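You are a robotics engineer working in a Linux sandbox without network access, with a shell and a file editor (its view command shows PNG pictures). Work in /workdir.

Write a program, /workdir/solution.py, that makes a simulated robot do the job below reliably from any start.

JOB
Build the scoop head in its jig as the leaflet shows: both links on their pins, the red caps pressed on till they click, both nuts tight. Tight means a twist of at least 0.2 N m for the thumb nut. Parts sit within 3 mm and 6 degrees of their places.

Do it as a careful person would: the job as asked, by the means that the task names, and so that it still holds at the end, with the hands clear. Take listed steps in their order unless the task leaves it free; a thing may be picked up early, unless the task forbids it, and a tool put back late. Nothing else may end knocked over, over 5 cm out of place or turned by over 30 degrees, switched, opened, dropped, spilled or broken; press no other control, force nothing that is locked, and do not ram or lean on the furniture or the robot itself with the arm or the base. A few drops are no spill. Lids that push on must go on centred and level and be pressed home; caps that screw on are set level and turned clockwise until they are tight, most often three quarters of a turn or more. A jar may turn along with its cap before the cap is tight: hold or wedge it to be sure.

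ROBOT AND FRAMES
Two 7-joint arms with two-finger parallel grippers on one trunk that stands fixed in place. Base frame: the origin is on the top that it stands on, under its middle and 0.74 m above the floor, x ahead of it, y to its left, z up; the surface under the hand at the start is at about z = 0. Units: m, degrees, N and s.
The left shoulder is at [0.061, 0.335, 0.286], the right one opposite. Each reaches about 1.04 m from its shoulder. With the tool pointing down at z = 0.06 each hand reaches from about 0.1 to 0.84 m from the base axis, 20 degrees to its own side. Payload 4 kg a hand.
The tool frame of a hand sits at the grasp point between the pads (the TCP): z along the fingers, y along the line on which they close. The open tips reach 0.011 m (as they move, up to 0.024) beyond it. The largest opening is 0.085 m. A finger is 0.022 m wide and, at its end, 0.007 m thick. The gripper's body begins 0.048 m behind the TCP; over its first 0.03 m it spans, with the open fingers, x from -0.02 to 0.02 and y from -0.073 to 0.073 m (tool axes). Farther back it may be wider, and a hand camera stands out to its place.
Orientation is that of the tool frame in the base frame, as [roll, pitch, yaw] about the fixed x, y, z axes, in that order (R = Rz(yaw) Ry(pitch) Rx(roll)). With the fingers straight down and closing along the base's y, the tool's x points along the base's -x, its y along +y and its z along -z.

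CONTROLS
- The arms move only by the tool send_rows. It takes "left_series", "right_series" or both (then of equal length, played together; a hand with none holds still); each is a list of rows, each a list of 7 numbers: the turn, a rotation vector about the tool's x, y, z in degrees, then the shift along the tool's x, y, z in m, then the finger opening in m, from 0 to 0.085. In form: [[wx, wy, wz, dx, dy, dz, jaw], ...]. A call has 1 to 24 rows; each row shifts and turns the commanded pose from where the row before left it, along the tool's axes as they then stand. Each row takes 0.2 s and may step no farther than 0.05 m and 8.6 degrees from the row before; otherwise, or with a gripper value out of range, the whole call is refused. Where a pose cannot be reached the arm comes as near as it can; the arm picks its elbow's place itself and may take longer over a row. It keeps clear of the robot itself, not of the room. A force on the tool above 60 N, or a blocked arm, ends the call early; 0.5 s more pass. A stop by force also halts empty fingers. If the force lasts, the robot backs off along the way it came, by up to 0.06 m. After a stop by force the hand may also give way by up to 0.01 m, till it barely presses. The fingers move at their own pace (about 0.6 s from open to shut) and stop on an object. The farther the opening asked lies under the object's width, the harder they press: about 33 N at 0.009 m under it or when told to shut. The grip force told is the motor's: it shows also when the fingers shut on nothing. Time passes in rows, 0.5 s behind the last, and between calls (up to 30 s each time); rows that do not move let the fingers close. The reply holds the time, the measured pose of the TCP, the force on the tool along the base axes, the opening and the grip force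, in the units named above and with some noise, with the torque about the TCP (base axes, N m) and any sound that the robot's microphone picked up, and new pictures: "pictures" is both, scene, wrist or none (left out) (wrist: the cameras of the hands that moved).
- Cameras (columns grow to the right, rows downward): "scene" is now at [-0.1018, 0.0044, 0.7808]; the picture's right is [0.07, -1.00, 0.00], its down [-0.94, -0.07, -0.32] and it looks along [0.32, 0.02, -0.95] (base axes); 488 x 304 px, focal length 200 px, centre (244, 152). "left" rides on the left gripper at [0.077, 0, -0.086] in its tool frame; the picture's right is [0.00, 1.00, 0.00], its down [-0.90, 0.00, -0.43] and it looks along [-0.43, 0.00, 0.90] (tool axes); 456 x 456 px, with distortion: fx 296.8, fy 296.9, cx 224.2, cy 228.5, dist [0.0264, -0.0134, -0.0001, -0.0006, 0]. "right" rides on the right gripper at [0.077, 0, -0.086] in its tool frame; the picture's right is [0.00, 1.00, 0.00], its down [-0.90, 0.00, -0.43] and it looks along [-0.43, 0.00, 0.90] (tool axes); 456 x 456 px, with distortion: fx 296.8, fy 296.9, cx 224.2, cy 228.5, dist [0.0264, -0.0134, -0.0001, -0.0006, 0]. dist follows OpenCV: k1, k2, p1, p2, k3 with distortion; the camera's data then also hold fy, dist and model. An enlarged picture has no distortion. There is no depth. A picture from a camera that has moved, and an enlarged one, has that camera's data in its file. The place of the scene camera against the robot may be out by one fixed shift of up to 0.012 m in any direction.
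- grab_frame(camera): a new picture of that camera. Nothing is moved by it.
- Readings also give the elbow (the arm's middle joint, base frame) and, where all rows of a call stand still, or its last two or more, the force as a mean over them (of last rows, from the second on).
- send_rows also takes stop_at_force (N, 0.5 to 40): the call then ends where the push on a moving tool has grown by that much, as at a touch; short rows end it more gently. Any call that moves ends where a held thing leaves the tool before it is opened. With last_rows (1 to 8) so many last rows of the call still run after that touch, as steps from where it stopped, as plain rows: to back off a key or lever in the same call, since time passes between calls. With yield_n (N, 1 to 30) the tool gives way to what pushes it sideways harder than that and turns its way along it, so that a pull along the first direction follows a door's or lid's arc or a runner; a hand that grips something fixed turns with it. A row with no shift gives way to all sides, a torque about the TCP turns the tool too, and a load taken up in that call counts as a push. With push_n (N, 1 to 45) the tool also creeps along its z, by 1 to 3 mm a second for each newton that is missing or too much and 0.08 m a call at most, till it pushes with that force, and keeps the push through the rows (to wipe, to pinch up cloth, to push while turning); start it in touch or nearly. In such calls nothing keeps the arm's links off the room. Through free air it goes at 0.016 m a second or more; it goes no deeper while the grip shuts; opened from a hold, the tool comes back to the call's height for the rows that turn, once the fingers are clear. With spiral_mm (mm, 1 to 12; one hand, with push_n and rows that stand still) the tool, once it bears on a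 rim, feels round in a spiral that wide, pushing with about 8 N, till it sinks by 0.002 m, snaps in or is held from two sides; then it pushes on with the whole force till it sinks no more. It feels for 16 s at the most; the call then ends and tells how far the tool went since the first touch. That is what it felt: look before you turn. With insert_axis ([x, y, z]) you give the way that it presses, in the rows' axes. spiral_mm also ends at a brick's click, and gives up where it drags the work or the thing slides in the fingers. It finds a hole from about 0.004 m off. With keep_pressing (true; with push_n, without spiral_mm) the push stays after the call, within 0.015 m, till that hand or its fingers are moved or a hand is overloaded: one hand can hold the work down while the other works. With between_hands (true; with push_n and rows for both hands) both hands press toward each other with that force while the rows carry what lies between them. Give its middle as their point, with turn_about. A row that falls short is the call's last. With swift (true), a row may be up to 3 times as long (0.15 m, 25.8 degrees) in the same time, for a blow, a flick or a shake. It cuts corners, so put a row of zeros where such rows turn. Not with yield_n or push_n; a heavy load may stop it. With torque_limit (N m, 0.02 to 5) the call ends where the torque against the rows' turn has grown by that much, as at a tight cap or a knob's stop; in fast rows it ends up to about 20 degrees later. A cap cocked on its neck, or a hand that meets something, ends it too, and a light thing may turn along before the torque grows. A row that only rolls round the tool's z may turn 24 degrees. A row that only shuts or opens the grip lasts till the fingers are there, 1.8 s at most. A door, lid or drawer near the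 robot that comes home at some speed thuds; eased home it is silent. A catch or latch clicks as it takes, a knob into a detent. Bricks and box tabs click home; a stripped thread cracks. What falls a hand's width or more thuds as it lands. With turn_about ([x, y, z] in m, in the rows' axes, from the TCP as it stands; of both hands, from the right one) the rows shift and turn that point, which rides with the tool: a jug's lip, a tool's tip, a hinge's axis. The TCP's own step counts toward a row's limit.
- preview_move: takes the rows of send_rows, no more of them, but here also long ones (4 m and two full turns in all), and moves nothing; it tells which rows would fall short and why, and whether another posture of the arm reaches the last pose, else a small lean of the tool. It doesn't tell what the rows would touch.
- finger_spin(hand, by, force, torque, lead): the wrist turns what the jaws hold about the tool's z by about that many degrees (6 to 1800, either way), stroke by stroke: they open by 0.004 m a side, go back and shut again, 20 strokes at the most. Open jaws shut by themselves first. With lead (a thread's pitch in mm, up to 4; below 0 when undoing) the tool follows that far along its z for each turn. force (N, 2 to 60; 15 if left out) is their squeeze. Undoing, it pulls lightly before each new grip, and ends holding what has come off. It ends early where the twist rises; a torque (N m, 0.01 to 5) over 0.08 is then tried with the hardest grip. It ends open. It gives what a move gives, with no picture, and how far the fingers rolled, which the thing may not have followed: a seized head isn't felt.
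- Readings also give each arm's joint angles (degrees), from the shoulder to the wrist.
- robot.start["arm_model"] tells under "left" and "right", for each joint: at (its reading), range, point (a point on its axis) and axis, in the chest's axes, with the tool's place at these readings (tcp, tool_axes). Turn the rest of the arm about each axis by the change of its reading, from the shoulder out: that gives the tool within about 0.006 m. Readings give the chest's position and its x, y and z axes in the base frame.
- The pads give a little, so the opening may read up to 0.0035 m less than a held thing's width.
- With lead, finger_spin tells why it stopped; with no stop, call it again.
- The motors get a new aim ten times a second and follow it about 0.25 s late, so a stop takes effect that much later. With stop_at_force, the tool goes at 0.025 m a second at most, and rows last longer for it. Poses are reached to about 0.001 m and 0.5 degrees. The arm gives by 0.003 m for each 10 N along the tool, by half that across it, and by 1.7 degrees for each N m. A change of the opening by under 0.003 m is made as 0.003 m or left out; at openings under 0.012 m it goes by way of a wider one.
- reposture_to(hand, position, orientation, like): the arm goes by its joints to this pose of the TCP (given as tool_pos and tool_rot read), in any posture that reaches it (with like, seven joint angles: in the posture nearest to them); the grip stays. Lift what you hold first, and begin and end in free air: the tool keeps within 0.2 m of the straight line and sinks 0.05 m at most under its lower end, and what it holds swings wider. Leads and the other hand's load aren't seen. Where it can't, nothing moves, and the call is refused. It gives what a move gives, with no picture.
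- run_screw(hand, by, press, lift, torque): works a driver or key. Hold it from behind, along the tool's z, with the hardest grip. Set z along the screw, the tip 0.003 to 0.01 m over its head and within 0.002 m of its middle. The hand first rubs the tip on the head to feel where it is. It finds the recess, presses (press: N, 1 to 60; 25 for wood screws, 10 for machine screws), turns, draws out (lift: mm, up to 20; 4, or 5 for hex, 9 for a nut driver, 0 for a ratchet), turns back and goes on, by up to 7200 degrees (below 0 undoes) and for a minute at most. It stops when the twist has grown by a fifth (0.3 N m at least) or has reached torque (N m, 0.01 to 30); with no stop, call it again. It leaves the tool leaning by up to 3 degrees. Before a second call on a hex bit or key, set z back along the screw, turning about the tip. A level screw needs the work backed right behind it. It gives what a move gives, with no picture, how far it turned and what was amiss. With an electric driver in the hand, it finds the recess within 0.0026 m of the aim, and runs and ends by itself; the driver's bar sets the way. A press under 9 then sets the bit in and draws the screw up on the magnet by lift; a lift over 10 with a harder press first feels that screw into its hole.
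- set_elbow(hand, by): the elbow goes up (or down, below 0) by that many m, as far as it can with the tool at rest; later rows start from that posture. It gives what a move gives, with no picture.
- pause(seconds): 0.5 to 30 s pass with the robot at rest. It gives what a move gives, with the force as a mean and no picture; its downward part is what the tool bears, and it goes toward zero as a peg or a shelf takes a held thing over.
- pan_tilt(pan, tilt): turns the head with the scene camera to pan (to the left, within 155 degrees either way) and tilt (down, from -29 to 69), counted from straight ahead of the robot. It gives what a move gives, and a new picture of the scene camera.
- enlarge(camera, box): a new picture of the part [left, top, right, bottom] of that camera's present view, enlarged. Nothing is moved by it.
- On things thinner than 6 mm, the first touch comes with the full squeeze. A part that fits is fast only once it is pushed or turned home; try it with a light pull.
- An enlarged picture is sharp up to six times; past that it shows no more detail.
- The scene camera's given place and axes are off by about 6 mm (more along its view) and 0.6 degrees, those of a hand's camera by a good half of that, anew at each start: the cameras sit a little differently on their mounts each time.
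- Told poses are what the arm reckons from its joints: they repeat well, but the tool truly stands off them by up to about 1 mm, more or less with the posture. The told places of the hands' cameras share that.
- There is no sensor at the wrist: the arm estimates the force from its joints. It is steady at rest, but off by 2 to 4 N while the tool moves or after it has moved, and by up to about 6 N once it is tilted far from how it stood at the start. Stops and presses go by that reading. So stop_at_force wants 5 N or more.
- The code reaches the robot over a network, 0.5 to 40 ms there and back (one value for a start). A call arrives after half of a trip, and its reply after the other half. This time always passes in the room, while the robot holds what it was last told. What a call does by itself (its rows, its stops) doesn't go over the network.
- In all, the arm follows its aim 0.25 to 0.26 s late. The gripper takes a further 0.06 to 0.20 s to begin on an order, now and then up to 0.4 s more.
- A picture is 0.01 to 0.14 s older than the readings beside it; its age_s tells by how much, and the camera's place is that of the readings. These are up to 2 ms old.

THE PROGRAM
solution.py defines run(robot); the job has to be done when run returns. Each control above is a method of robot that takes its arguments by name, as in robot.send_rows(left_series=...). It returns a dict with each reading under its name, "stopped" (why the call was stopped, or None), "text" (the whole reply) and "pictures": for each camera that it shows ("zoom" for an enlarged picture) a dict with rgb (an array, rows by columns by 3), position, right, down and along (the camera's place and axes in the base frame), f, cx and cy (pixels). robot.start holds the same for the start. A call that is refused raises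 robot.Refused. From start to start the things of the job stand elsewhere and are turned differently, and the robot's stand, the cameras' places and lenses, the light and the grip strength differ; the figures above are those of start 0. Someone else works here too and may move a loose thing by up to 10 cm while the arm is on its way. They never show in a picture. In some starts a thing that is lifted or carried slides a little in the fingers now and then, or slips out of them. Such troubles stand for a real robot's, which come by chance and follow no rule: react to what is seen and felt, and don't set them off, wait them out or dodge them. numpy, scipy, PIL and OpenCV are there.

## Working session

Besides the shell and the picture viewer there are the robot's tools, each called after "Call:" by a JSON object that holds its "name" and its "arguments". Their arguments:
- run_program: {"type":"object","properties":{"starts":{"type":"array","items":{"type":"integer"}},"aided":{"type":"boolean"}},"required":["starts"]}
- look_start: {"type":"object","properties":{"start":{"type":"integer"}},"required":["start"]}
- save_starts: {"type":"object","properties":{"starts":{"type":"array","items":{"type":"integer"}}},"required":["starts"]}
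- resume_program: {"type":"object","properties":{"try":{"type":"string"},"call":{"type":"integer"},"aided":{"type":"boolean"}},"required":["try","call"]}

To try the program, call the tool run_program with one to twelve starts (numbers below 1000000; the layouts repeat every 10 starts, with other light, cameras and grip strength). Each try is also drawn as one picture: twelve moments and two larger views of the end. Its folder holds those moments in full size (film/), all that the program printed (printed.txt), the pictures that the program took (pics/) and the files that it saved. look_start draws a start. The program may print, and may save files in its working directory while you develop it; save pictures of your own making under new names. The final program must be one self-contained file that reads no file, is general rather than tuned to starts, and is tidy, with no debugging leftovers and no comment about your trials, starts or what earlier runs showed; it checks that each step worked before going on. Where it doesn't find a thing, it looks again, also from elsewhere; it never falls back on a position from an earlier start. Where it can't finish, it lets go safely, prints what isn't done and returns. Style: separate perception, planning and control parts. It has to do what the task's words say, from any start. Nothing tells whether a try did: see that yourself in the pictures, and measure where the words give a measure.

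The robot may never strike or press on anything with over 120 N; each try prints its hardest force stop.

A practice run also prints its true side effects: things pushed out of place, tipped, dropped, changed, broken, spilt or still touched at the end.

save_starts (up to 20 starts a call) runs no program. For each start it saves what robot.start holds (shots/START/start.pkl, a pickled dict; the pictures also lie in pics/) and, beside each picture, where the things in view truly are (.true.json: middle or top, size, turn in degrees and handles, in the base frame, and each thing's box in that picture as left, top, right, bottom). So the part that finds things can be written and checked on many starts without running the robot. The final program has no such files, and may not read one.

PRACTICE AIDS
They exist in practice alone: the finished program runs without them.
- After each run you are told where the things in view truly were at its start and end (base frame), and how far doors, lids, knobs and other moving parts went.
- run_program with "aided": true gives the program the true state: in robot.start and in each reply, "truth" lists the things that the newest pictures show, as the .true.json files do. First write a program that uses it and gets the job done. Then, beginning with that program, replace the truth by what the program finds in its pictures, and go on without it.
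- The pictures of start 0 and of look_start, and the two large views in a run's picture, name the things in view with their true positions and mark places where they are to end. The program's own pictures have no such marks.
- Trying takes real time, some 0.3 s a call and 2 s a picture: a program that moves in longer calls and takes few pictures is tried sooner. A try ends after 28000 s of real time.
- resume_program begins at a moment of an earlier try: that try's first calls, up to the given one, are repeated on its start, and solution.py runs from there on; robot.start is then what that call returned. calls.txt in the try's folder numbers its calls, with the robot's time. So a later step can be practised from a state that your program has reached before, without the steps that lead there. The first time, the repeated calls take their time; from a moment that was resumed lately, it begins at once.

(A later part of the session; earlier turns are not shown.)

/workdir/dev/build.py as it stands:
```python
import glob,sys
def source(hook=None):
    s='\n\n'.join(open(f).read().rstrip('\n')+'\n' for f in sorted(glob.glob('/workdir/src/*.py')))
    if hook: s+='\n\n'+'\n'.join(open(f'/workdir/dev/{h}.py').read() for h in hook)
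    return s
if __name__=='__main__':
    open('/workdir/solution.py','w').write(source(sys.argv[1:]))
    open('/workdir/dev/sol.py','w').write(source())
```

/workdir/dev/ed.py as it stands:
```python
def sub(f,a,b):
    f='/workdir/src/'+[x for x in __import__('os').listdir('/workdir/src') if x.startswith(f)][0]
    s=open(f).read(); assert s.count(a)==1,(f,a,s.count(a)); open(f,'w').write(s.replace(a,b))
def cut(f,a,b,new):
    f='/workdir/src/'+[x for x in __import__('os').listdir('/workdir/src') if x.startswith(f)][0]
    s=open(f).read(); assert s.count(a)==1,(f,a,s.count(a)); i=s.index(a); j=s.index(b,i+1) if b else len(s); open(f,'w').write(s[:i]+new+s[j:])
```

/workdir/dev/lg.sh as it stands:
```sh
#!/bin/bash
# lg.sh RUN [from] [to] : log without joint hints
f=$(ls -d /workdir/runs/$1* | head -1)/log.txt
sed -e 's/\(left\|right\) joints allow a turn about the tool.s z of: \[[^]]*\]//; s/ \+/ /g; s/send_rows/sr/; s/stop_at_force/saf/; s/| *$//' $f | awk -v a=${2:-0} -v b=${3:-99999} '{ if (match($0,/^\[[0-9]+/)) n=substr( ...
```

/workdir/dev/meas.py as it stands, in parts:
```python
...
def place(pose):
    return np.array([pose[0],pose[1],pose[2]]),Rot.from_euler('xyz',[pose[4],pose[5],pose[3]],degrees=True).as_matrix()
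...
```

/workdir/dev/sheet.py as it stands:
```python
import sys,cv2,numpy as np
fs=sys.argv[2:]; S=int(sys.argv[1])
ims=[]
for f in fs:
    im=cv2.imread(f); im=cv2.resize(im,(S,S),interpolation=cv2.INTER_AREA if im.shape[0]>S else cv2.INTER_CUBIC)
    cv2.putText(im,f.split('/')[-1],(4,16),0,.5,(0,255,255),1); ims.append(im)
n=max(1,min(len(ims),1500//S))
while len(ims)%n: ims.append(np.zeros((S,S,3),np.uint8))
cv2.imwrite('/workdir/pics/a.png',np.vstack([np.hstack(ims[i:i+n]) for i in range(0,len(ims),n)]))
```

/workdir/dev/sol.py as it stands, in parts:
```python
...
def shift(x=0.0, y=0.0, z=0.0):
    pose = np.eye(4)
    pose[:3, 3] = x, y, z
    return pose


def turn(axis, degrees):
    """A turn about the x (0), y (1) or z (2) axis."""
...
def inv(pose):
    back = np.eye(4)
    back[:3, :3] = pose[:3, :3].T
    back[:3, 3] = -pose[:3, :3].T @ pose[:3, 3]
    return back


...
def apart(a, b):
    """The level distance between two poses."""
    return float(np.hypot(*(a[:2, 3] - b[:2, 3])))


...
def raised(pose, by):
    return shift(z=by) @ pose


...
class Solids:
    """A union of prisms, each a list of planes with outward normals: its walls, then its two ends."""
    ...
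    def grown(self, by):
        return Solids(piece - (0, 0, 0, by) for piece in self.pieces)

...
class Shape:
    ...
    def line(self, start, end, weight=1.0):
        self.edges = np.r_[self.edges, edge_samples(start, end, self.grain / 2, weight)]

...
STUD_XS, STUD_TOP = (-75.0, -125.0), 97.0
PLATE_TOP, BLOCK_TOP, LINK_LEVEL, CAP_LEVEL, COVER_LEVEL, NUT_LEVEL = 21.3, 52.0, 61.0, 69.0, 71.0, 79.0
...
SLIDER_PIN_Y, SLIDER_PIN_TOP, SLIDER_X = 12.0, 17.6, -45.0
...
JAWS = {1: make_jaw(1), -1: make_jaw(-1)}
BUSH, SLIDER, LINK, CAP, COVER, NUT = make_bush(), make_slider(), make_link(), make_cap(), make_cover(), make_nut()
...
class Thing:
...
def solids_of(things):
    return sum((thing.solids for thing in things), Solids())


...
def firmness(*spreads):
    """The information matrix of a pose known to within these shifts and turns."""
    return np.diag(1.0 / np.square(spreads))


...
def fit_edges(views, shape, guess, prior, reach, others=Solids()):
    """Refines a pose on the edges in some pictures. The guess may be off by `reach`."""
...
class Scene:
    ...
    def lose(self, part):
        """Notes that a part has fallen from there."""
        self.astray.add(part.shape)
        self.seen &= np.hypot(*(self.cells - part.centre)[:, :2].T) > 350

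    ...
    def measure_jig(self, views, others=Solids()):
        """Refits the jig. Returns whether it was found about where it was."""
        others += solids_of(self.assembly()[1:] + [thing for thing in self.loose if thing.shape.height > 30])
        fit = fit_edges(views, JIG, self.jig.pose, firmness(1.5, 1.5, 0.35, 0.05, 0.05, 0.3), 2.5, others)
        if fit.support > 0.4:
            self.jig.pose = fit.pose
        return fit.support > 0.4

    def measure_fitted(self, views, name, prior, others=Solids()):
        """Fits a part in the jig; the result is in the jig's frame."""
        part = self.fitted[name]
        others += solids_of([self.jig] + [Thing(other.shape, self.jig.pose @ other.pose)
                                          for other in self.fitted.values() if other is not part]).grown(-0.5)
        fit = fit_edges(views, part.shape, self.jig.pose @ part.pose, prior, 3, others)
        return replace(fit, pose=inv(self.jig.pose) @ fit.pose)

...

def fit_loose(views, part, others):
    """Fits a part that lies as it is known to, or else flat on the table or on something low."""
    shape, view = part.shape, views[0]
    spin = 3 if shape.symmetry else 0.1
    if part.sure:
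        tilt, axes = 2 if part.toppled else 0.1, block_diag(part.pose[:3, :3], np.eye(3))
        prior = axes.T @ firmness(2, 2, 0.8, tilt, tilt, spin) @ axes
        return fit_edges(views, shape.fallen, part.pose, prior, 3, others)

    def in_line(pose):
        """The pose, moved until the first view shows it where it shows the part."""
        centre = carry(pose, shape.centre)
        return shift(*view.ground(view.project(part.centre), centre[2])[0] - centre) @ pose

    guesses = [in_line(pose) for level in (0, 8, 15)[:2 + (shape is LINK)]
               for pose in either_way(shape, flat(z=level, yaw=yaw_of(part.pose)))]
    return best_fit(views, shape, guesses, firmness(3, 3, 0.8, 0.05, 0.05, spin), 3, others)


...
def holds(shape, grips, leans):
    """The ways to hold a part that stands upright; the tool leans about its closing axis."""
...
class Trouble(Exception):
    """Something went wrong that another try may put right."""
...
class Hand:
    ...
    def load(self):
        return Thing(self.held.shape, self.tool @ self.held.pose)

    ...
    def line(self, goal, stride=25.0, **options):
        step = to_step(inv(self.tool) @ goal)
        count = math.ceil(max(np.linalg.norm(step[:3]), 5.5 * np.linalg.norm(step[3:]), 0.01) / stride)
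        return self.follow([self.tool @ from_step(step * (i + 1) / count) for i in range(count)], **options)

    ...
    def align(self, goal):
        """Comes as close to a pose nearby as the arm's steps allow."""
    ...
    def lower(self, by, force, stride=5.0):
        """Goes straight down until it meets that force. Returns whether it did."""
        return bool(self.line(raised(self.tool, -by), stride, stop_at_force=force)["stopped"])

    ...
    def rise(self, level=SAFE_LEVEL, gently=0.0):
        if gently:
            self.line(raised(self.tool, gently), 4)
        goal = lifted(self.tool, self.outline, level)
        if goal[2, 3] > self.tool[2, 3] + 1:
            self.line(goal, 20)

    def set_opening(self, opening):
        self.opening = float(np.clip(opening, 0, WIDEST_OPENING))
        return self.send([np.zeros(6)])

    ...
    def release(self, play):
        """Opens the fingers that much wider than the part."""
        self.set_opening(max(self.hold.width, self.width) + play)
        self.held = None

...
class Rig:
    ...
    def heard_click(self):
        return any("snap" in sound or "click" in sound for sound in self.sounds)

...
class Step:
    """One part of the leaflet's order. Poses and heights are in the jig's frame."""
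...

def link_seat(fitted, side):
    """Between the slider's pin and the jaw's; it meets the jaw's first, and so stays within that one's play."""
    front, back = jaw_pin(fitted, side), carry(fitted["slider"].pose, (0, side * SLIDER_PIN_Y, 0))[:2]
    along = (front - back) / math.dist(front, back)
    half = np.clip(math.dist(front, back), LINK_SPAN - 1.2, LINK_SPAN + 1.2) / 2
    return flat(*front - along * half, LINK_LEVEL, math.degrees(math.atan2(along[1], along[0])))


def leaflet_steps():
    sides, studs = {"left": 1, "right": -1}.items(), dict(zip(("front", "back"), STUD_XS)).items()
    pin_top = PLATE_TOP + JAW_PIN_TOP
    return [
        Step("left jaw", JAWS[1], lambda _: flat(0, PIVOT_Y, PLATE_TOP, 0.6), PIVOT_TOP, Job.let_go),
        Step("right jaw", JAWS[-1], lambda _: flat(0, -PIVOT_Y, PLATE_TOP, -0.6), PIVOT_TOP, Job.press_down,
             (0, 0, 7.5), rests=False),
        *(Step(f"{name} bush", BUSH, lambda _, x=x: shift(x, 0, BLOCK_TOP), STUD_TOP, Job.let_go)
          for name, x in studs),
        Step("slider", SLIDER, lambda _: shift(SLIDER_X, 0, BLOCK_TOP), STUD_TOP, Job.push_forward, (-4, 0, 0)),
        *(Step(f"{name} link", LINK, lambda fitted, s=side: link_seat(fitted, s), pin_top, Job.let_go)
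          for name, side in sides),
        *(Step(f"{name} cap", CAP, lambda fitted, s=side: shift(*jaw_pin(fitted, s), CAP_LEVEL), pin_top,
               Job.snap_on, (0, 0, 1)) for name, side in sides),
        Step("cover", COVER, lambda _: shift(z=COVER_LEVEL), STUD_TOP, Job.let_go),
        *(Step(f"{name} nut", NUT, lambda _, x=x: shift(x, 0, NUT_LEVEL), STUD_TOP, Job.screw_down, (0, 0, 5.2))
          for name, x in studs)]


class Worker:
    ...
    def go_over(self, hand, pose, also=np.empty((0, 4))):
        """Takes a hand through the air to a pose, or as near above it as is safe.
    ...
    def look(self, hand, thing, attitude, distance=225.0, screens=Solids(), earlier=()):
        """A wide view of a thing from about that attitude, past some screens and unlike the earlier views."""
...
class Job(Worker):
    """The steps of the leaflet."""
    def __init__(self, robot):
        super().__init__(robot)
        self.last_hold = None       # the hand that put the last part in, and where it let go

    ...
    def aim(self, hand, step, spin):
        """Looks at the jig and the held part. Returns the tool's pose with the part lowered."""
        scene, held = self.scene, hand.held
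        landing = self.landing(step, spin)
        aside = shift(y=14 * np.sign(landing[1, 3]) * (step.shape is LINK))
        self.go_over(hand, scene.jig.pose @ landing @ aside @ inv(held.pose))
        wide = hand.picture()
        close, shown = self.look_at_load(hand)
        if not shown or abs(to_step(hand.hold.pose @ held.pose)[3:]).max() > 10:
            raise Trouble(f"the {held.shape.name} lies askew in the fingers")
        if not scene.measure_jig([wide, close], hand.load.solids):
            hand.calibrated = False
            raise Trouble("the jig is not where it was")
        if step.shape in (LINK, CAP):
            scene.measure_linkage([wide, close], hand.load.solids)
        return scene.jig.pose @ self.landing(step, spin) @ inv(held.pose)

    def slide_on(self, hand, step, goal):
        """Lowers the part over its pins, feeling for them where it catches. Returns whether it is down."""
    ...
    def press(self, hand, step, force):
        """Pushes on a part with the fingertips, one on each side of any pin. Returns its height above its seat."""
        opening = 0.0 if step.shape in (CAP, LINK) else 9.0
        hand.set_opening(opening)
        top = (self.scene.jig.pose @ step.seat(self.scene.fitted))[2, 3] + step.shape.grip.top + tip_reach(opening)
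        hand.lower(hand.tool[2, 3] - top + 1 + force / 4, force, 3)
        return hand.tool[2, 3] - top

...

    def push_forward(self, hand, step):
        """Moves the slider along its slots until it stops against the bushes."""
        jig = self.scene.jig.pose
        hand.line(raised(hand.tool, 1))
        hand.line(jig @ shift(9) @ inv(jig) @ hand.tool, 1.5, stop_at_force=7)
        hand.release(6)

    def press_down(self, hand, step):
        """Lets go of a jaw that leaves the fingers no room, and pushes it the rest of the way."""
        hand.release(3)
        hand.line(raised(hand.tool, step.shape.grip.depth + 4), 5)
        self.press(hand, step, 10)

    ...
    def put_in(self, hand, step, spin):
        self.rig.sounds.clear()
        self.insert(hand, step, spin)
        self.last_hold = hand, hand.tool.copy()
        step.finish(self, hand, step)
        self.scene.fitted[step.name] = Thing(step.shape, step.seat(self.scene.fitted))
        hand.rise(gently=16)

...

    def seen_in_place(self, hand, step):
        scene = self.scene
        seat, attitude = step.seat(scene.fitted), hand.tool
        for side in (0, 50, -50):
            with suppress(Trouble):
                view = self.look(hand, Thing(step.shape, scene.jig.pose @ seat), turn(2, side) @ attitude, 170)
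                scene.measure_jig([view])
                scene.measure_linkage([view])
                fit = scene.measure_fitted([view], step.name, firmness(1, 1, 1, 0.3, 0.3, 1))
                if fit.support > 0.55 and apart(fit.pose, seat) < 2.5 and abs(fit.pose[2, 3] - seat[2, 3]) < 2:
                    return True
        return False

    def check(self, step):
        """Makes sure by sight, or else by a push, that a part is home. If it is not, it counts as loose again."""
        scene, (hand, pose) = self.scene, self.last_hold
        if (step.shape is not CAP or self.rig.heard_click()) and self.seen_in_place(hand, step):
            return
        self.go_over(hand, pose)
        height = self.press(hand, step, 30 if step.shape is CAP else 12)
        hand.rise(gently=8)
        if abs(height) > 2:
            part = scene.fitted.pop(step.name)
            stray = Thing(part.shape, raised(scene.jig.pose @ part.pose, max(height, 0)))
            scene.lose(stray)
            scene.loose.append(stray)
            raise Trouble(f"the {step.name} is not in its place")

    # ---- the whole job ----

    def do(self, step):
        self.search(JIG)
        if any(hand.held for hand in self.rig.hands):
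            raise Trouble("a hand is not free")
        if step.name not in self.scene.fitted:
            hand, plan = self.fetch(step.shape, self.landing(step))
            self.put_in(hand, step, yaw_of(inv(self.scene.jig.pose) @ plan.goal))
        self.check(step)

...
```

```bash
cd /workdir/dev; cat > _e.py <<'E'
from ed import *
cut('30','    def measure_fitted(self, views, name, prior','def fit_loose(views','''    def measure_fitted(self, views, part, guess, prior, others=Solids()):
        """Fits a part in the jig; the guess and the result are in the jig's frame."""
        others += solids_of([self.jig] + [Thing(other.shape, self.jig.pose @ other.pose)
                                          for other in self.fitted.values() if other is not part]).grown(-0.5)
        fit = fit_edges(views, part.shape, self.jig.pose @ guess, prior, 3, others)
        return replace(fit, pose=inv(self.jig.pose) @ fit.pose)

    def measure_linkage(self, views, others=Solids()):
        """Refits the parts that can still move in the jig: the jaws turn and the slider slides."""
        for part in self.fitted.values():
            if part.shape in JAWS.values():
                fit = self.measure_fitted(views, part, part.pose, firmness(0.1, 0.1, 0.1, 0.03, 0.03, 1.5), others)
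                part.pose = fit.pose if fit.support > 0.5 else part.pose
            elif part.shape is SLIDER:
                fits = [self.measure_fitted(views, part, shift(SLIDER_X - lag, 0, BLOCK_TOP),
                                            firmness(2, 0.3, 0.1, 0.03, 0.03, 0.3), others) for lag in range(-1, 12, 3)]
                part.pose = max((fit for fit in fits if fit.support > 0.65 and fit.shown > 0.18), default=part,
                                key=lambda fit: fit.support - 0.008 * apart(fit.pose, part.pose)).pose


''')
sub('70','''def link_seat(fitted, side):''','''def slider_lag(fitted):
    """How far the slider stands behind its place."""
    return SLIDER_X - fitted["slider"].pose[0, 3] if "slider" in fitted else 0.0


def out_of_reach(fitted):
    """Whether the slider, which no link holds yet, stands too far back for one."""
    return slider_lag(fitted) > 1 and all(part.shape is not LINK for part in fitted.values())


def link_seat(fitted, side):''')
sub('70','''        Step("slider", SLIDER, lambda _: shift(SLIDER_X, 0, BLOCK_TOP), STUD_TOP, Job.push_forward, (-4, 0, 0)),''',
'''        Step("slider", SLIDER, lambda fitted: shift(SLIDER_X - slider_lag(fitted), 0, BLOCK_TOP), STUD_TOP,
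             Job.push_forward, (-4, 0, 0)),''')
sub('70','''        self.last_hold = None       # the hand that put the last part in, and where it let go''',
'''        self.holds = {}     # by step, the hand that put the part in and its pose at that''')
sub('70','''            scene.measure_linkage([wide, close], hand.load.solids)
''','''            scene.measure_linkage([wide, close], hand.load.solids)
        if out_of_reach(scene.fitted):
            raise Trouble("the slider has slipped back")
''')
cut('70','    def push_forward(self, hand, step):','    def press_down','''    def push_forward(self, hand, step=None):
        """Moves the slider along its slots until it stops against the bushes."""
        jig = self.scene.jig.pose
        hand.line(raised(hand.tool, 2))
        hand.line(jig @ shift(14) @ inv(jig) @ hand.tool, 1.5, stop_at_force=11)
        hand.release(6)

    def close_up(self):
        """Grips the slider again where it lies, and pushes it forward."""
        hand, pose = self.holds["slider"]
        hand.opening = SLIDER.grip.width + 10
        self.go_over(hand, pose)
        hand.align(raised(pose, 20))
        if hand.lower(19, 8):
            raise Trouble("the fingers met something at the slider")
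        hand.set_opening(0)
        self.push_forward(hand)
        self.scene.fitted["slider"].pose = shift(SLIDER_X, 0, BLOCK_TOP)
        hand.rise(gently=16)

''')
sub('70','self.last_hold = hand, hand.tool.copy()','self.holds[step.name] = hand, hand.tool.copy()')
cut('70','    def seen_in_place(self','    # ---- the whole job','''    def seen_in_place(self, hand, step):
        scene, attitude = self.scene, hand.tool
        part = scene.fitted[step.name]
        for side in (0, 50, -50):
            with suppress(Trouble):
                view = self.look(hand, Thing(part.shape, scene.jig.pose @ part.pose), turn(2, side) @ attitude, 170)
                scene.measure_jig([view])
                scene.measure_linkage([view])
                seat = step.seat(scene.fitted)
                fit = scene.measure_fitted([view], part, part.pose, firmness(1, 1, 1, 0.3, 0.3, 1))
                if fit.support > 0.55 and apart(fit.pose, seat) < 2.5 and abs(fit.pose[2, 3] - seat[2, 3]) < 2:
                    return True
        return False

    def check(self, step):
        """Makes sure that a part is home, after a push if need be. If it is not, it counts as loose again."""
        scene, (hand, pose) = self.scene, self.holds[step.name]
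        if (step.shape is not CAP or self.rig.heard_click()) and self.seen_in_place(hand, step):
            return
        self.go_over(hand, pose)
        height = self.press(hand, step, 30 if step.shape is CAP else 12)
        hand.rise(gently=8)
        fast = step.shape is NUT or step.shape is CAP and self.rig.heard_click()
        if abs(height) > 2 or not (fast or self.seen_in_place(hand, step)):
            part = scene.fitted.pop(step.name)
            stray = Thing(part.shape, raised(scene.jig.pose @ part.pose, max(height, 0)))
            scene.lose(stray)
            scene.loose.append(stray)
            raise Trouble(f"the {step.name} is not in its place")

''')
sub('70','''        if step.name not in self.scene.fitted:
            hand, plan''','''        if step.name not in self.scene.fitted:
            if out_of_reach(self.scene.fitted):
                self.close_up()
            hand, plan''')
E
python3 _e.py; python3 build.py; cat cfg.py; grep -n "measure_fitted\|last_hold" *.py | grep -v "^sol.py"; W=200 ./lg.sh 031_start66 975 1145 | grep -v " fit jig\| fit right\| fit left\|pause" | head -120
```

```text
import json,sys,subprocess
c=dict(trace='calibrate search look_at_part examine hand_over look_at_load choose pick put_down aim slide_on insert make_way lay_aside press seen_in_place stand_back'.split())
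for a in sys.argv[1:]:
    k,v=a.split('=');c[k]=int(v) if v.isdigit() else v
json.dump(c,open('/workdir/dev/cfg.json','w'))
subprocess.run(['python3','/workdir/dev/build.py','hook'])
_e.py:2:cut('30','    def measure_fitted(self, views, name, prior','def fit_loose(views','''    def measure_fitted(self, views, part, guess, prior, others=Solids()):
_e.py:13:                fit = self.measure_fitted(views, part, part.pose, firmness(0.1, 0.1, 0.1, 0.03, 0.03, 1.5), others)
_e.py:16:                fits = [self.measure_fitted(views, part, shift(SLIDER_X - lag, 0, BLOCK_TOP),
_e.py:37:sub('70','''        self.last_hold = None       # the hand that put the last part in, and where it let go''',
_e.py:65:sub('70','self.last_hold = hand, hand.tool.copy()','self.holds[step.name] = hand, hand.tool.copy()')
_e.py:75:                fit = scene.measure_fitted([view], part, part.pose, firmness(1, 1, 1, 0.3, 0.3, 1))
[975 1804s t=1177] . sr r 1 [ 290.2 -210.2 107.8] [-180. 0.7 -66.3] w 11.5 F [ 0.9 -0.8 1.7] 
[976 1805s t=1178] . sr r 1 [ 290.1 -210. 107.8] [179.9 -0.1 -66.3] w 11.5 F [ 1.3 -1.1 1.6] 
[976 1805s t=1178] slide_on right right link (289.7,-209.6,87.2 yaw -66.2 lean 179.6)
[977 1810s t=1180] . sr r 8 {'saf': 8} [ 289.6 -209.9 88.3] [179.9 0. -66.3] w 11.5 F [ 0.3 -0.1 3.1] | stopped in row 8 (right hand): the force on the tool changed by as much as was asked; the comman
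[978 1812s t=1181] . sr r 1 [ 289.6 -209.9 88.2] [179.9 0. -66.3] w 17.0 F [ 0.7 -0.5 2.2] 
[979 1814s t=1182] . sr r 4 [ 290.5 -209.9 104.3] [-180. 0. -66.2] w 17.0 F [ 0.2 0.6 -0.8] 
[980 1815s t=1183] . sr r 2 [ 289.9 -210.6 136. ] [179.9 0. -66.3] w 17.0 F [ 0.6 -0.6 0. ] 
[980 1815s t=1183] seen_in_place right right link
[981 1816s t=1184] . sr r 1 [ 282.3 -198.6 150. ] [179.9 0. -66.3] w 17.0 F [ 0.3 -1.5 -0.3] 
[983 1818s t=1185] fit slider [983] (289.1,-178.3,51.7 yaw -45.2 lean 0.1) d [ 0.03 0.19 0.01 -0. 0. -0. ] sup 0.85
[983 1818s t=1185] fit link [983] (294.6,-219.3,61.4 yaw -66.2 lean 0.1) d [ 0.44 -0.07 0.8 0.01 0.02 0.08] sup 0.99
[983 1818s t=1185] seen_in_place -> True 3.4s
[983 1818s t=1185] === STEP left cap
[983 1818s t=1185] search jig
[983 1818s t=1185] search cap
[983 1818s t=1185] choose (20.5,36.9,70.0 yaw 0.0 lean 0.0)
[983 1818s t=1185] choose -> right cap at (154.7,-42.1,-1.4 yaw -0.0 lean 0.0) grasp (154.8,-42.1,26.0 yaw -0.0 lean 180.0) open 26.0 merit 28 direct True onward False rest 0 goal (360.5,-198.8,69.5 y
[983 1818s t=1185] calibrate right
[983 1818s t=1185] look_at_part right 
[984 1822s t=1188] . sr r 9 [138. -43.6 139.7] [179.6 -0.1 0. ] w 17.0 F [ 0.6 -0.4 1.2] 
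[986 1824s t=1189] update 0.0 s cap 662,-253,-0; nut 159,-494,21; board 575,-517,-2; nut 503,-341,7; cover 468,-374,0; board 128,139,-0; cap 155,-43,-1; nut 174,31,1
[987 1825s t=1189] fit_loose cap [987] (154.8,-42.7,-0.5 yaw -0.0 lean 0.0) d [ 0.26 0.23 0.98 0.09 -0.18 -0. ] sup 1.0
[987 1825s t=1189] choose (20.5,36.9,70.0 yaw 0.0 lean 0.0) right
[987 1825s t=1189] choose -> right cap at (154.8,-42.7,-0.5 yaw -0.0 lean 0.0) grasp (154.8,-42.7,26.9 yaw -0.0 lean 180.0) open 26.0 merit 28 direct True onward False rest 0 goal (360.5,-198.8,69.5 y
[987 1825s t=1189] pick right 
[988 1827s t=1190] . sr r 1 [155. -43.5 135.9] [-179.7 0.2 -0.1] w 26.4 F [-1.2 -0.4 1.5] 
[989 1829s t=1192] . sr r 5 [155.1 -42.6 48.5] [179.7 0. 0.2] w 26.4 F [0.5 0.5 1.9] 
[991 1831s t=1193] fit_loose cap [991] (154.7,-42.6,-0.5 yaw -0.0 lean 0.0) d [-0.13 0.14 -0.02 0. -0. -0. ] sup 0.99
[991 1831s t=1193] fit_loose cap [991, 987] (155.0,-42.6,0.1 yaw -0.0 lean 0.0) d [ 0.34 -0.06 0.66 0. 0. -0. ] sup 0.99
[992 1832s t=1194] . sr r 1 [155.2 -42.4 48.8] [179.7 0. 0.2] w 26.4 F [0.4 0.2 1.9] 
[993 1833s t=1194] . sr r 1 [155.1 -42.7 49.1] [-179.6 0.2 0.2] w 26.4 F [0.3 0.6 0.6] 
[994 1834s t=1195] . sr r 1 [155.1 -42.3 49. ] [179.9 0. 0.2] w 26.4 F [-0.2 0.9 0.8] 
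[995 1836s t=1197] . sr r 5 {'saf': 8} [155.1 -42.2 34.9] [-180. 0. 0.2] w 26.4 F [-0.5 1. 3. ] | stopped in row 5 (right hand): the force on the tool changed by as much as was asked; the commanded po
[996 1837s t=1198] . sr r 3 [154.8 -43. 48.6] [-180. 0. -0.3] w 26.4 F [ 0.2 1.3 -0.5] 
[996 1837s t=1198] !! Trouble the fingers met something at the cap
[997 1838s t=1199] . sr r 2 [154.8 -43. 56.8] [-180. 0.1 -0.3] w 26.4 F [ 0.3 0.6 -0.2] 
[998 1840s t=1200] . sr r 4 [154.9 -43. 136.7] [-179.9 0. -0.3] w 26.4 F [ 0.2 -0.6 -0.3] 
[998 1840s t=1200] === STEP left cap
[998 1840s t=1200] search jig
[998 1840s t=1200] search cap
[998 1840s t=1200] choose (20.5,36.9,70.0 yaw 0.0 lean 0.0)
[998 1840s t=1200] choose -> right cap at (155.0,-42.6,0.1 yaw -0.0 lean 0.0) grasp (155.0,-42.6,27.5 yaw 15.0 lean 180.0) open 26.0 merit 28 direct True onward False rest 0 goal (360.5,-198.8,69.5 ya
[998 1840s t=1200] calibrate right
[998 1840s t=1200] look_at_part right 
[999 1842s t=1202] . sr r 2 [139.9 -49.7 140.4] [179.9 0. 15.1] w 26.4 F [ 2.5 1.1 -0.2] 
[1001 1844s t=1202] update 0.0 s cap 662,-253,-0; nut 159,-494,21; board 575,-517,-2; nut 503,-341,7; cover 468,-374,0; board 100,138,0; cap 155,-43,-1; nut 174,31,1
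[1002 1845s t=1202] fit_loose cap [1002] (154.8,-42.6,-0.5 yaw -0.0 lean 0.0) d [ 0.05 0.23 0.41 0.06 -0.23 -0. ] sup 0.98
[1002 1845s t=1202] choose (20.5,36.9,70.0 yaw 0.0 lean 0.0) right
[1002 1845s t=1202] choose -> right cap at (154.8,-42.6,-0.5 yaw -0.0 lean 0.0) grasp (154.8,-42.6,26.9 yaw 15.0 lean 180.0) open 26.0 merit 28 direct True onward False rest 0 goal (360.5,-198.8,69.5 
[1002 1845s t=1202] pick right 
[1003 1846s t=1204] . sr r 1 [154.6 -42.5 135.9] [179.9 0.2 15. ] w 26.4 F [-0.7 -0.6 0.9] 
[1004 1848s t=1205] . sr r 5 [153.8 -43.2 47.9] [-179.9 -0.1 15. ] w 26.4 F [0.2 0.5 1.7] 
[1006 1850s t=1206] fit_loose cap [1006] (154.3,-42.8,-0.7 yaw -0.0 lean 0.0) d [-0.45 -0.22 -0.16 -0. -0. 0. ] sup 0.98
[1006 1850s t=1206] fit_loose cap [1006, 1002] (155.2,-42.5,0.9 yaw -0.0 lean 0.0) d [0.83 0.3 1.53 0. 0. 0. ] sup 0.96
[1007 1851s t=1207] . sr r 1 [155.5 -42.2 50.3] [-179.9 -0.1 15. ] w 26.4 F [-0.4 0. 0.4] 
[1008 1853s t=1209] . sr r 5 {'saf': 8} [155.8 -41.9 35. ] [179.7 0.2 15. ] w 26.4 F [ 1.1 -0.4 1.9] | stopped in row 5 (right hand): the force on the tool changed by as much as was asked; the command
[1009 1854s t=1210] . sr r 3 [154.9 -43. 47.7] [-179.9 -0.1 15. ] w 26.4 F [ 1.6 -0.7 0.2] 
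[1009 1854s t=1210] !! Trouble the fingers met something at the cap
[1010 1855s t=1211] . sr r 2 [154.8 -42.7 56.3] [-179.9 -0.1 15. ] w 26.4 F [ 1.1 -1. -0.4] 
[1011 1857s t=1212] . sr r 4 [154.3 -43.7 135.8] [-179.9 -0.2 15. ] w 26.4 F [0.6 0. 0.1] 
[1011 1857s t=1212] === STEP left cap
[1011 1857s t=1212] search jig
[1011 1857s t=1212] search cap
[1011 1857s t=1212] choose (20.5,36.9,70.0 yaw 0.0 lean 0.0)
[1011 1857s t=1212] choose -> right cap at (155.2,-42.5,0.9 yaw -0.0 lean 0.0) grasp (155.2,-42.5,28.3 yaw 30.0 lean 180.0) open 26.0 merit 29 direct True onward False rest 0 goal (360.5,-198.8,69.5 y
[1011 1857s t=1212] calibrate right
[1011 1857s t=1212] look_at_part right 
[1012 1858s t=1213] . sr r 2 [141.9 -53.4 141.7] [-179.9 -0.2 29.9] w 26.4 F [1.6 0.3 0. ] 
[1014 1860s t=1214] update 0.0 s cap 662,-253,-0; nut 159,-494,21; board 575,-517,-2; nut 503,-341,7; cover 468,-374,0; board 100,138,0; cap 154,-43,-1; nut 174,31,0
[1015 1861s t=1214] fit_loose cap [1015] (154.5,-42.9,-0.6 yaw -0.0 lean 0.0) d [ 0.08 0.29 0.67 0.05 -0.14 -0. ] sup 0.98
[1015 1861s t=1214] choose (20.5,36.9,70.0 yaw 0.0 lean 0.0) right
[1015 1861s t=1214] choose -> right cap at (154.5,-42.9,-0.6 yaw -0.0 lean 0.0) grasp (154.5,-42.9,26.8 yaw 30.0 lean 180.0) open 26.0 merit 28 direct True onward False rest 0 goal (360.5,-198.8,69.5 
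[1015 1861s t=1214] pick right 
[1016 1863s t=1216] . sr r 1 [155.1 -42.3 135.7] [180. 0. 30.3] w 26.4 F [-1.4 -1.4 0.9] 
[1017 1864s t=1217] . sr r 5 [153.5 -43.5 48.6] [179.9 0.2 29.9] w 26.4 F [0.8 1.2 1.8] 
[1019 1866s t=1218] fit_loose cap [1019] (154.3,-42.8,-0.6 yaw 0.0 lean 0.0) d [-0.11 0.18 -0.01 -0. 0. 0. ] sup 0.99
[1019 1866s t=1218] fit_loose cap [1019, 1015] (154.4,-42.8,-0.6 yaw 0.0 lean 0.0) d [ 0.05 -0.09 -0.01 0. 0. 0. ] sup 0.98
[1020 1867s t=1219] . sr r 1 [154. -42.6 48.1] [179.9 0.2 30.3] w 26.4 F [0.5 1.1 1.9] 
[1021 1869s t=1221] . sr r 5 {'saf': 8} [154.3 -42.5 33.5] [179.9 0.1 30.4] w 26.4 F [-0.4 0.6 1.5] | stopped in row 5 (right hand): the force on the tool changed by as much as was asked; the commande
[1022 1871s t=1222] . sr r 3 [154.5 -42.9 48.8] [179.9 0.1 29.9] w 26.4 F [ 0.6 0. -0.1] 
[1022 1871s t=1222] !! Trouble the fingers met something at the cap
[1023 1872s t=1223] . sr r 2 [154.5 -42.3 56.7] [179.9 0.1 29.8] w 26.4 F [ 1. -0.2 -0.8] 
[1024 1873s t=1224] . sr r 4 [154.4 -43.5 137.1] [-179.9 -0.2 29.8] w 26.4 F [0. 0.2 0.2] 
[1024 1873s t=1224] stand_back
[1024 1873s t=1224] make_way left 
[1025 1874s t=1225] . sr l 1 [350.3 329.9 339.8] [-180. -0.2 -90. ] w 0.0 F [-0.2 0.2 0.3] 
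[1025 1874s t=1225] make_way -> True 1.1s
[1025 1874s t=1225] make_way right 
[1026 1878s t=1228] . sr r 11 [ 412.6 -314.2 244.1] [-179.8 0. -17.2] w 26.4 F [-0.3 0.9 0.1] 
[1027 1883s t=1231] . sr r 10 [ 260.4 -675. 341.4] [-180. -0.1 -59.9] w 26.4 F [ 0.8 1.2 -0.2] 
[1027 1883s t=1231] make_way -> True 8.2s
[1027 1883s t=1231] === STEP left cap
[1027 1883s t=1231] search jig
[1027 1883s t=1231] search cap
[1027 1883s t=1231] choose (20.5,36.9,70.0 yaw 0.0 lean 0.0)
[1027 1883s t=1231] choose -> left cap at (154.4,-42.8,-0.6 yaw 0.0 lean 0.0) grasp (154.4,-42.8,26.7 yaw -150.0 lean 180.0) open 26.0 merit 39 direct True onward False rest 0 goal (360.5,-198.8,69.5 
[1027 1883s t=1231] calibrate left
[1027 1883s t=1231] look_at_part left 
[1028 1887s t=1235] . sr l 12 [173.2 -35.3 133.8] [ 179.7 0.3 -149.8] w 0.0 F [-1.4 0.4 -0.7] 
[1030 1889s t=1236] update 0.0 s cap 662,-253,-0; nut 159,-494,21; board 575,-517,-2; nut 503,-341,7; cover 468,-374,0; board 127,140,0; cap 155,-42,-2; nut 174,31,0
[1031 1890s t=1236] fit_loose cap [1031] (154.6,-42.5,-0.0 yaw 0.0 lean 0.0) d [-0.34 -0.3 1.47 -0.02 0.15 -0. ] sup 0.99
[1031 1890s t=1236] choose (20.5,36.9,70.0 yaw 0.0 lean 0.0) left
[1031 1890s t=1236] choose -> left cap at (154.6,-42.5,-0.0 yaw 0.0 lean 0.0) grasp (154.6,-42.5,27.3 yaw -150.0 lean 180.0) open 26.0 merit 39 direct True onward False rest 0 goal (360.5,-198.8,69.5 
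[1031 1890s t=1236] pick left 
[1032 1892s t=1237] . sr l 1 [154.9 -42.8 136.8] [-180. -0.2 -150.3] w 26.0 F [1.1 0.8 0.1] 
[1033 1893s t=1239] . sr l 5 [154.5 -42.6 48.8] [-179.8 0.1 -149.8] w 26.0 F [-1.1 1.9 1.1] 
[1035 1895s t=1240] fit_loose cap [1035] (154.7,-42.6,0.6 yaw -0.0 lean 0.0) d [ 0.14 -0.1 0.66 0. 0. -0. ] sup 1.0
[1035 1895s t=1240] fit_loose cap [1035, 1031] (154.4,-42.8,1.2 yaw -0.0 lean 0.0) d [-0.37 -0.12 0.6 0. -0. 0. ] sup 0.99
[1036 1896s t=1241] . sr l 1 [154.8 -42.4 49.7] [ 179.8 -0.2 -150.3] w 26.0 F [-2.1 0.4 1.5] 
[1037 1897s t=1241] . sr l 1 [154.6 -42.5 49.5] [ 179.8 -0.2 -149.8] w 26.0 F [-3.3 1.5 1.9] 
[1038 1898s t=1242] . sr l 1 [154.7 -42.3 50.7] [ 179.8 -0.2 -149.8] w 26.0 F [-2.2 0.8 -0.4] 
[1039 1900s t=1244] . sr l 5 {'saf': 8} [154.9 -42.9 33.4] [ 179.8 -0.2 -149.8] w 26.0 F [ 0.3 -0.5 1.8] | stopped in row 5 (left hand): the force on the tool changed by as much as was asked; the comm
[1040 1901s t=1245] . sr l 3 [154.5 -41.8 49.8] [-179.8 0.5 -149.8] w 26.0 F [-0.5 0.2 1.8] 
[1040 1901s t=1245] !! Trouble the fingers met something at the cap
[1041 1902s t=1246] . sr l 2 [154.2 -42.4 57.9] [-179.8 0.5 -149.8] w 26.0 F [-1.3 0.8 0.7] 
[1042 1903s t=1247] . sr l 4 [154.6 -42.2 136.4] [-179.8 0.4 -149.8] w 26.0 F [-1.5 1.4 0.6] 
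[1042 1903s t=1247] === STEP left cap
[1042 1903s t=1247] search jig
[1042 1903s t=1247] search cap
[1042 1903s t=1247] choose (20.5,36.9,70.0 yaw 0.0 lean 0.0)
```

```bash
cd /workdir; ls runs/031_start66/ov | awk -F_ '$1>=985 && $1<=1300' | tr '\n' ' ' | cut -c1-2500; python3 dev/sheet.py 600 runs/031_start66/ov/0986_scene.png runs/031_start66/ov/0991_cap.png runs/031_start66/ov/1035_cap.png runs/031_start66/ov/1030_scene.png
```

```text
0986_scene.png 0987_cap.png 0991_cap.png 1001_scene.png 1002_cap.png 1006_cap.png 1014_scene.png 1015_cap.png 1019_cap.png 1030_scene.png 1031_cap.png 1035_cap.png 1045_scene.png 1046_cap.png 1050_cap.png 1060_cap.png 1060_jig.png 1060_left_jaw.png 1060_right_jaw.png 1060_slider.png 1072_cap.png 1072_jig.png 1072_left_jaw.png 1072_right_jaw.png 1072_slider.png 1077_scene.png 1078_cap.png 1082_cap.png 1092_cap.png 1092_jig.png 1092_left_jaw.png 1092_right_jaw.png 1092_slider.png 1102_cap.png 1102_jig.png 1102_left_jaw.png 1102_right_jaw.png 1102_slider.png 1105_scene.png 1106_nut.png 1110_nut.png 1118_scene.png 1119_nut.png 1129_scene.png 1130_cover.png 1134_cover.png 1159_scene.png 1159_suspects.png 1162_scene.png 1163_cover.png 1166_scene.png 1167_cover.png 1171_scene.png 1172_cover.png 1176_scene.png 1177_cover.png 1181_cover.png 1192_cover.png 1192_jig.png 1220_cover.png 1220_jig.png 1251_cover.png 1251_jig.png 1283_scene.png 1284_cover.png 1293_scene.png 1294_cover.png 1298_cover.png 
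```

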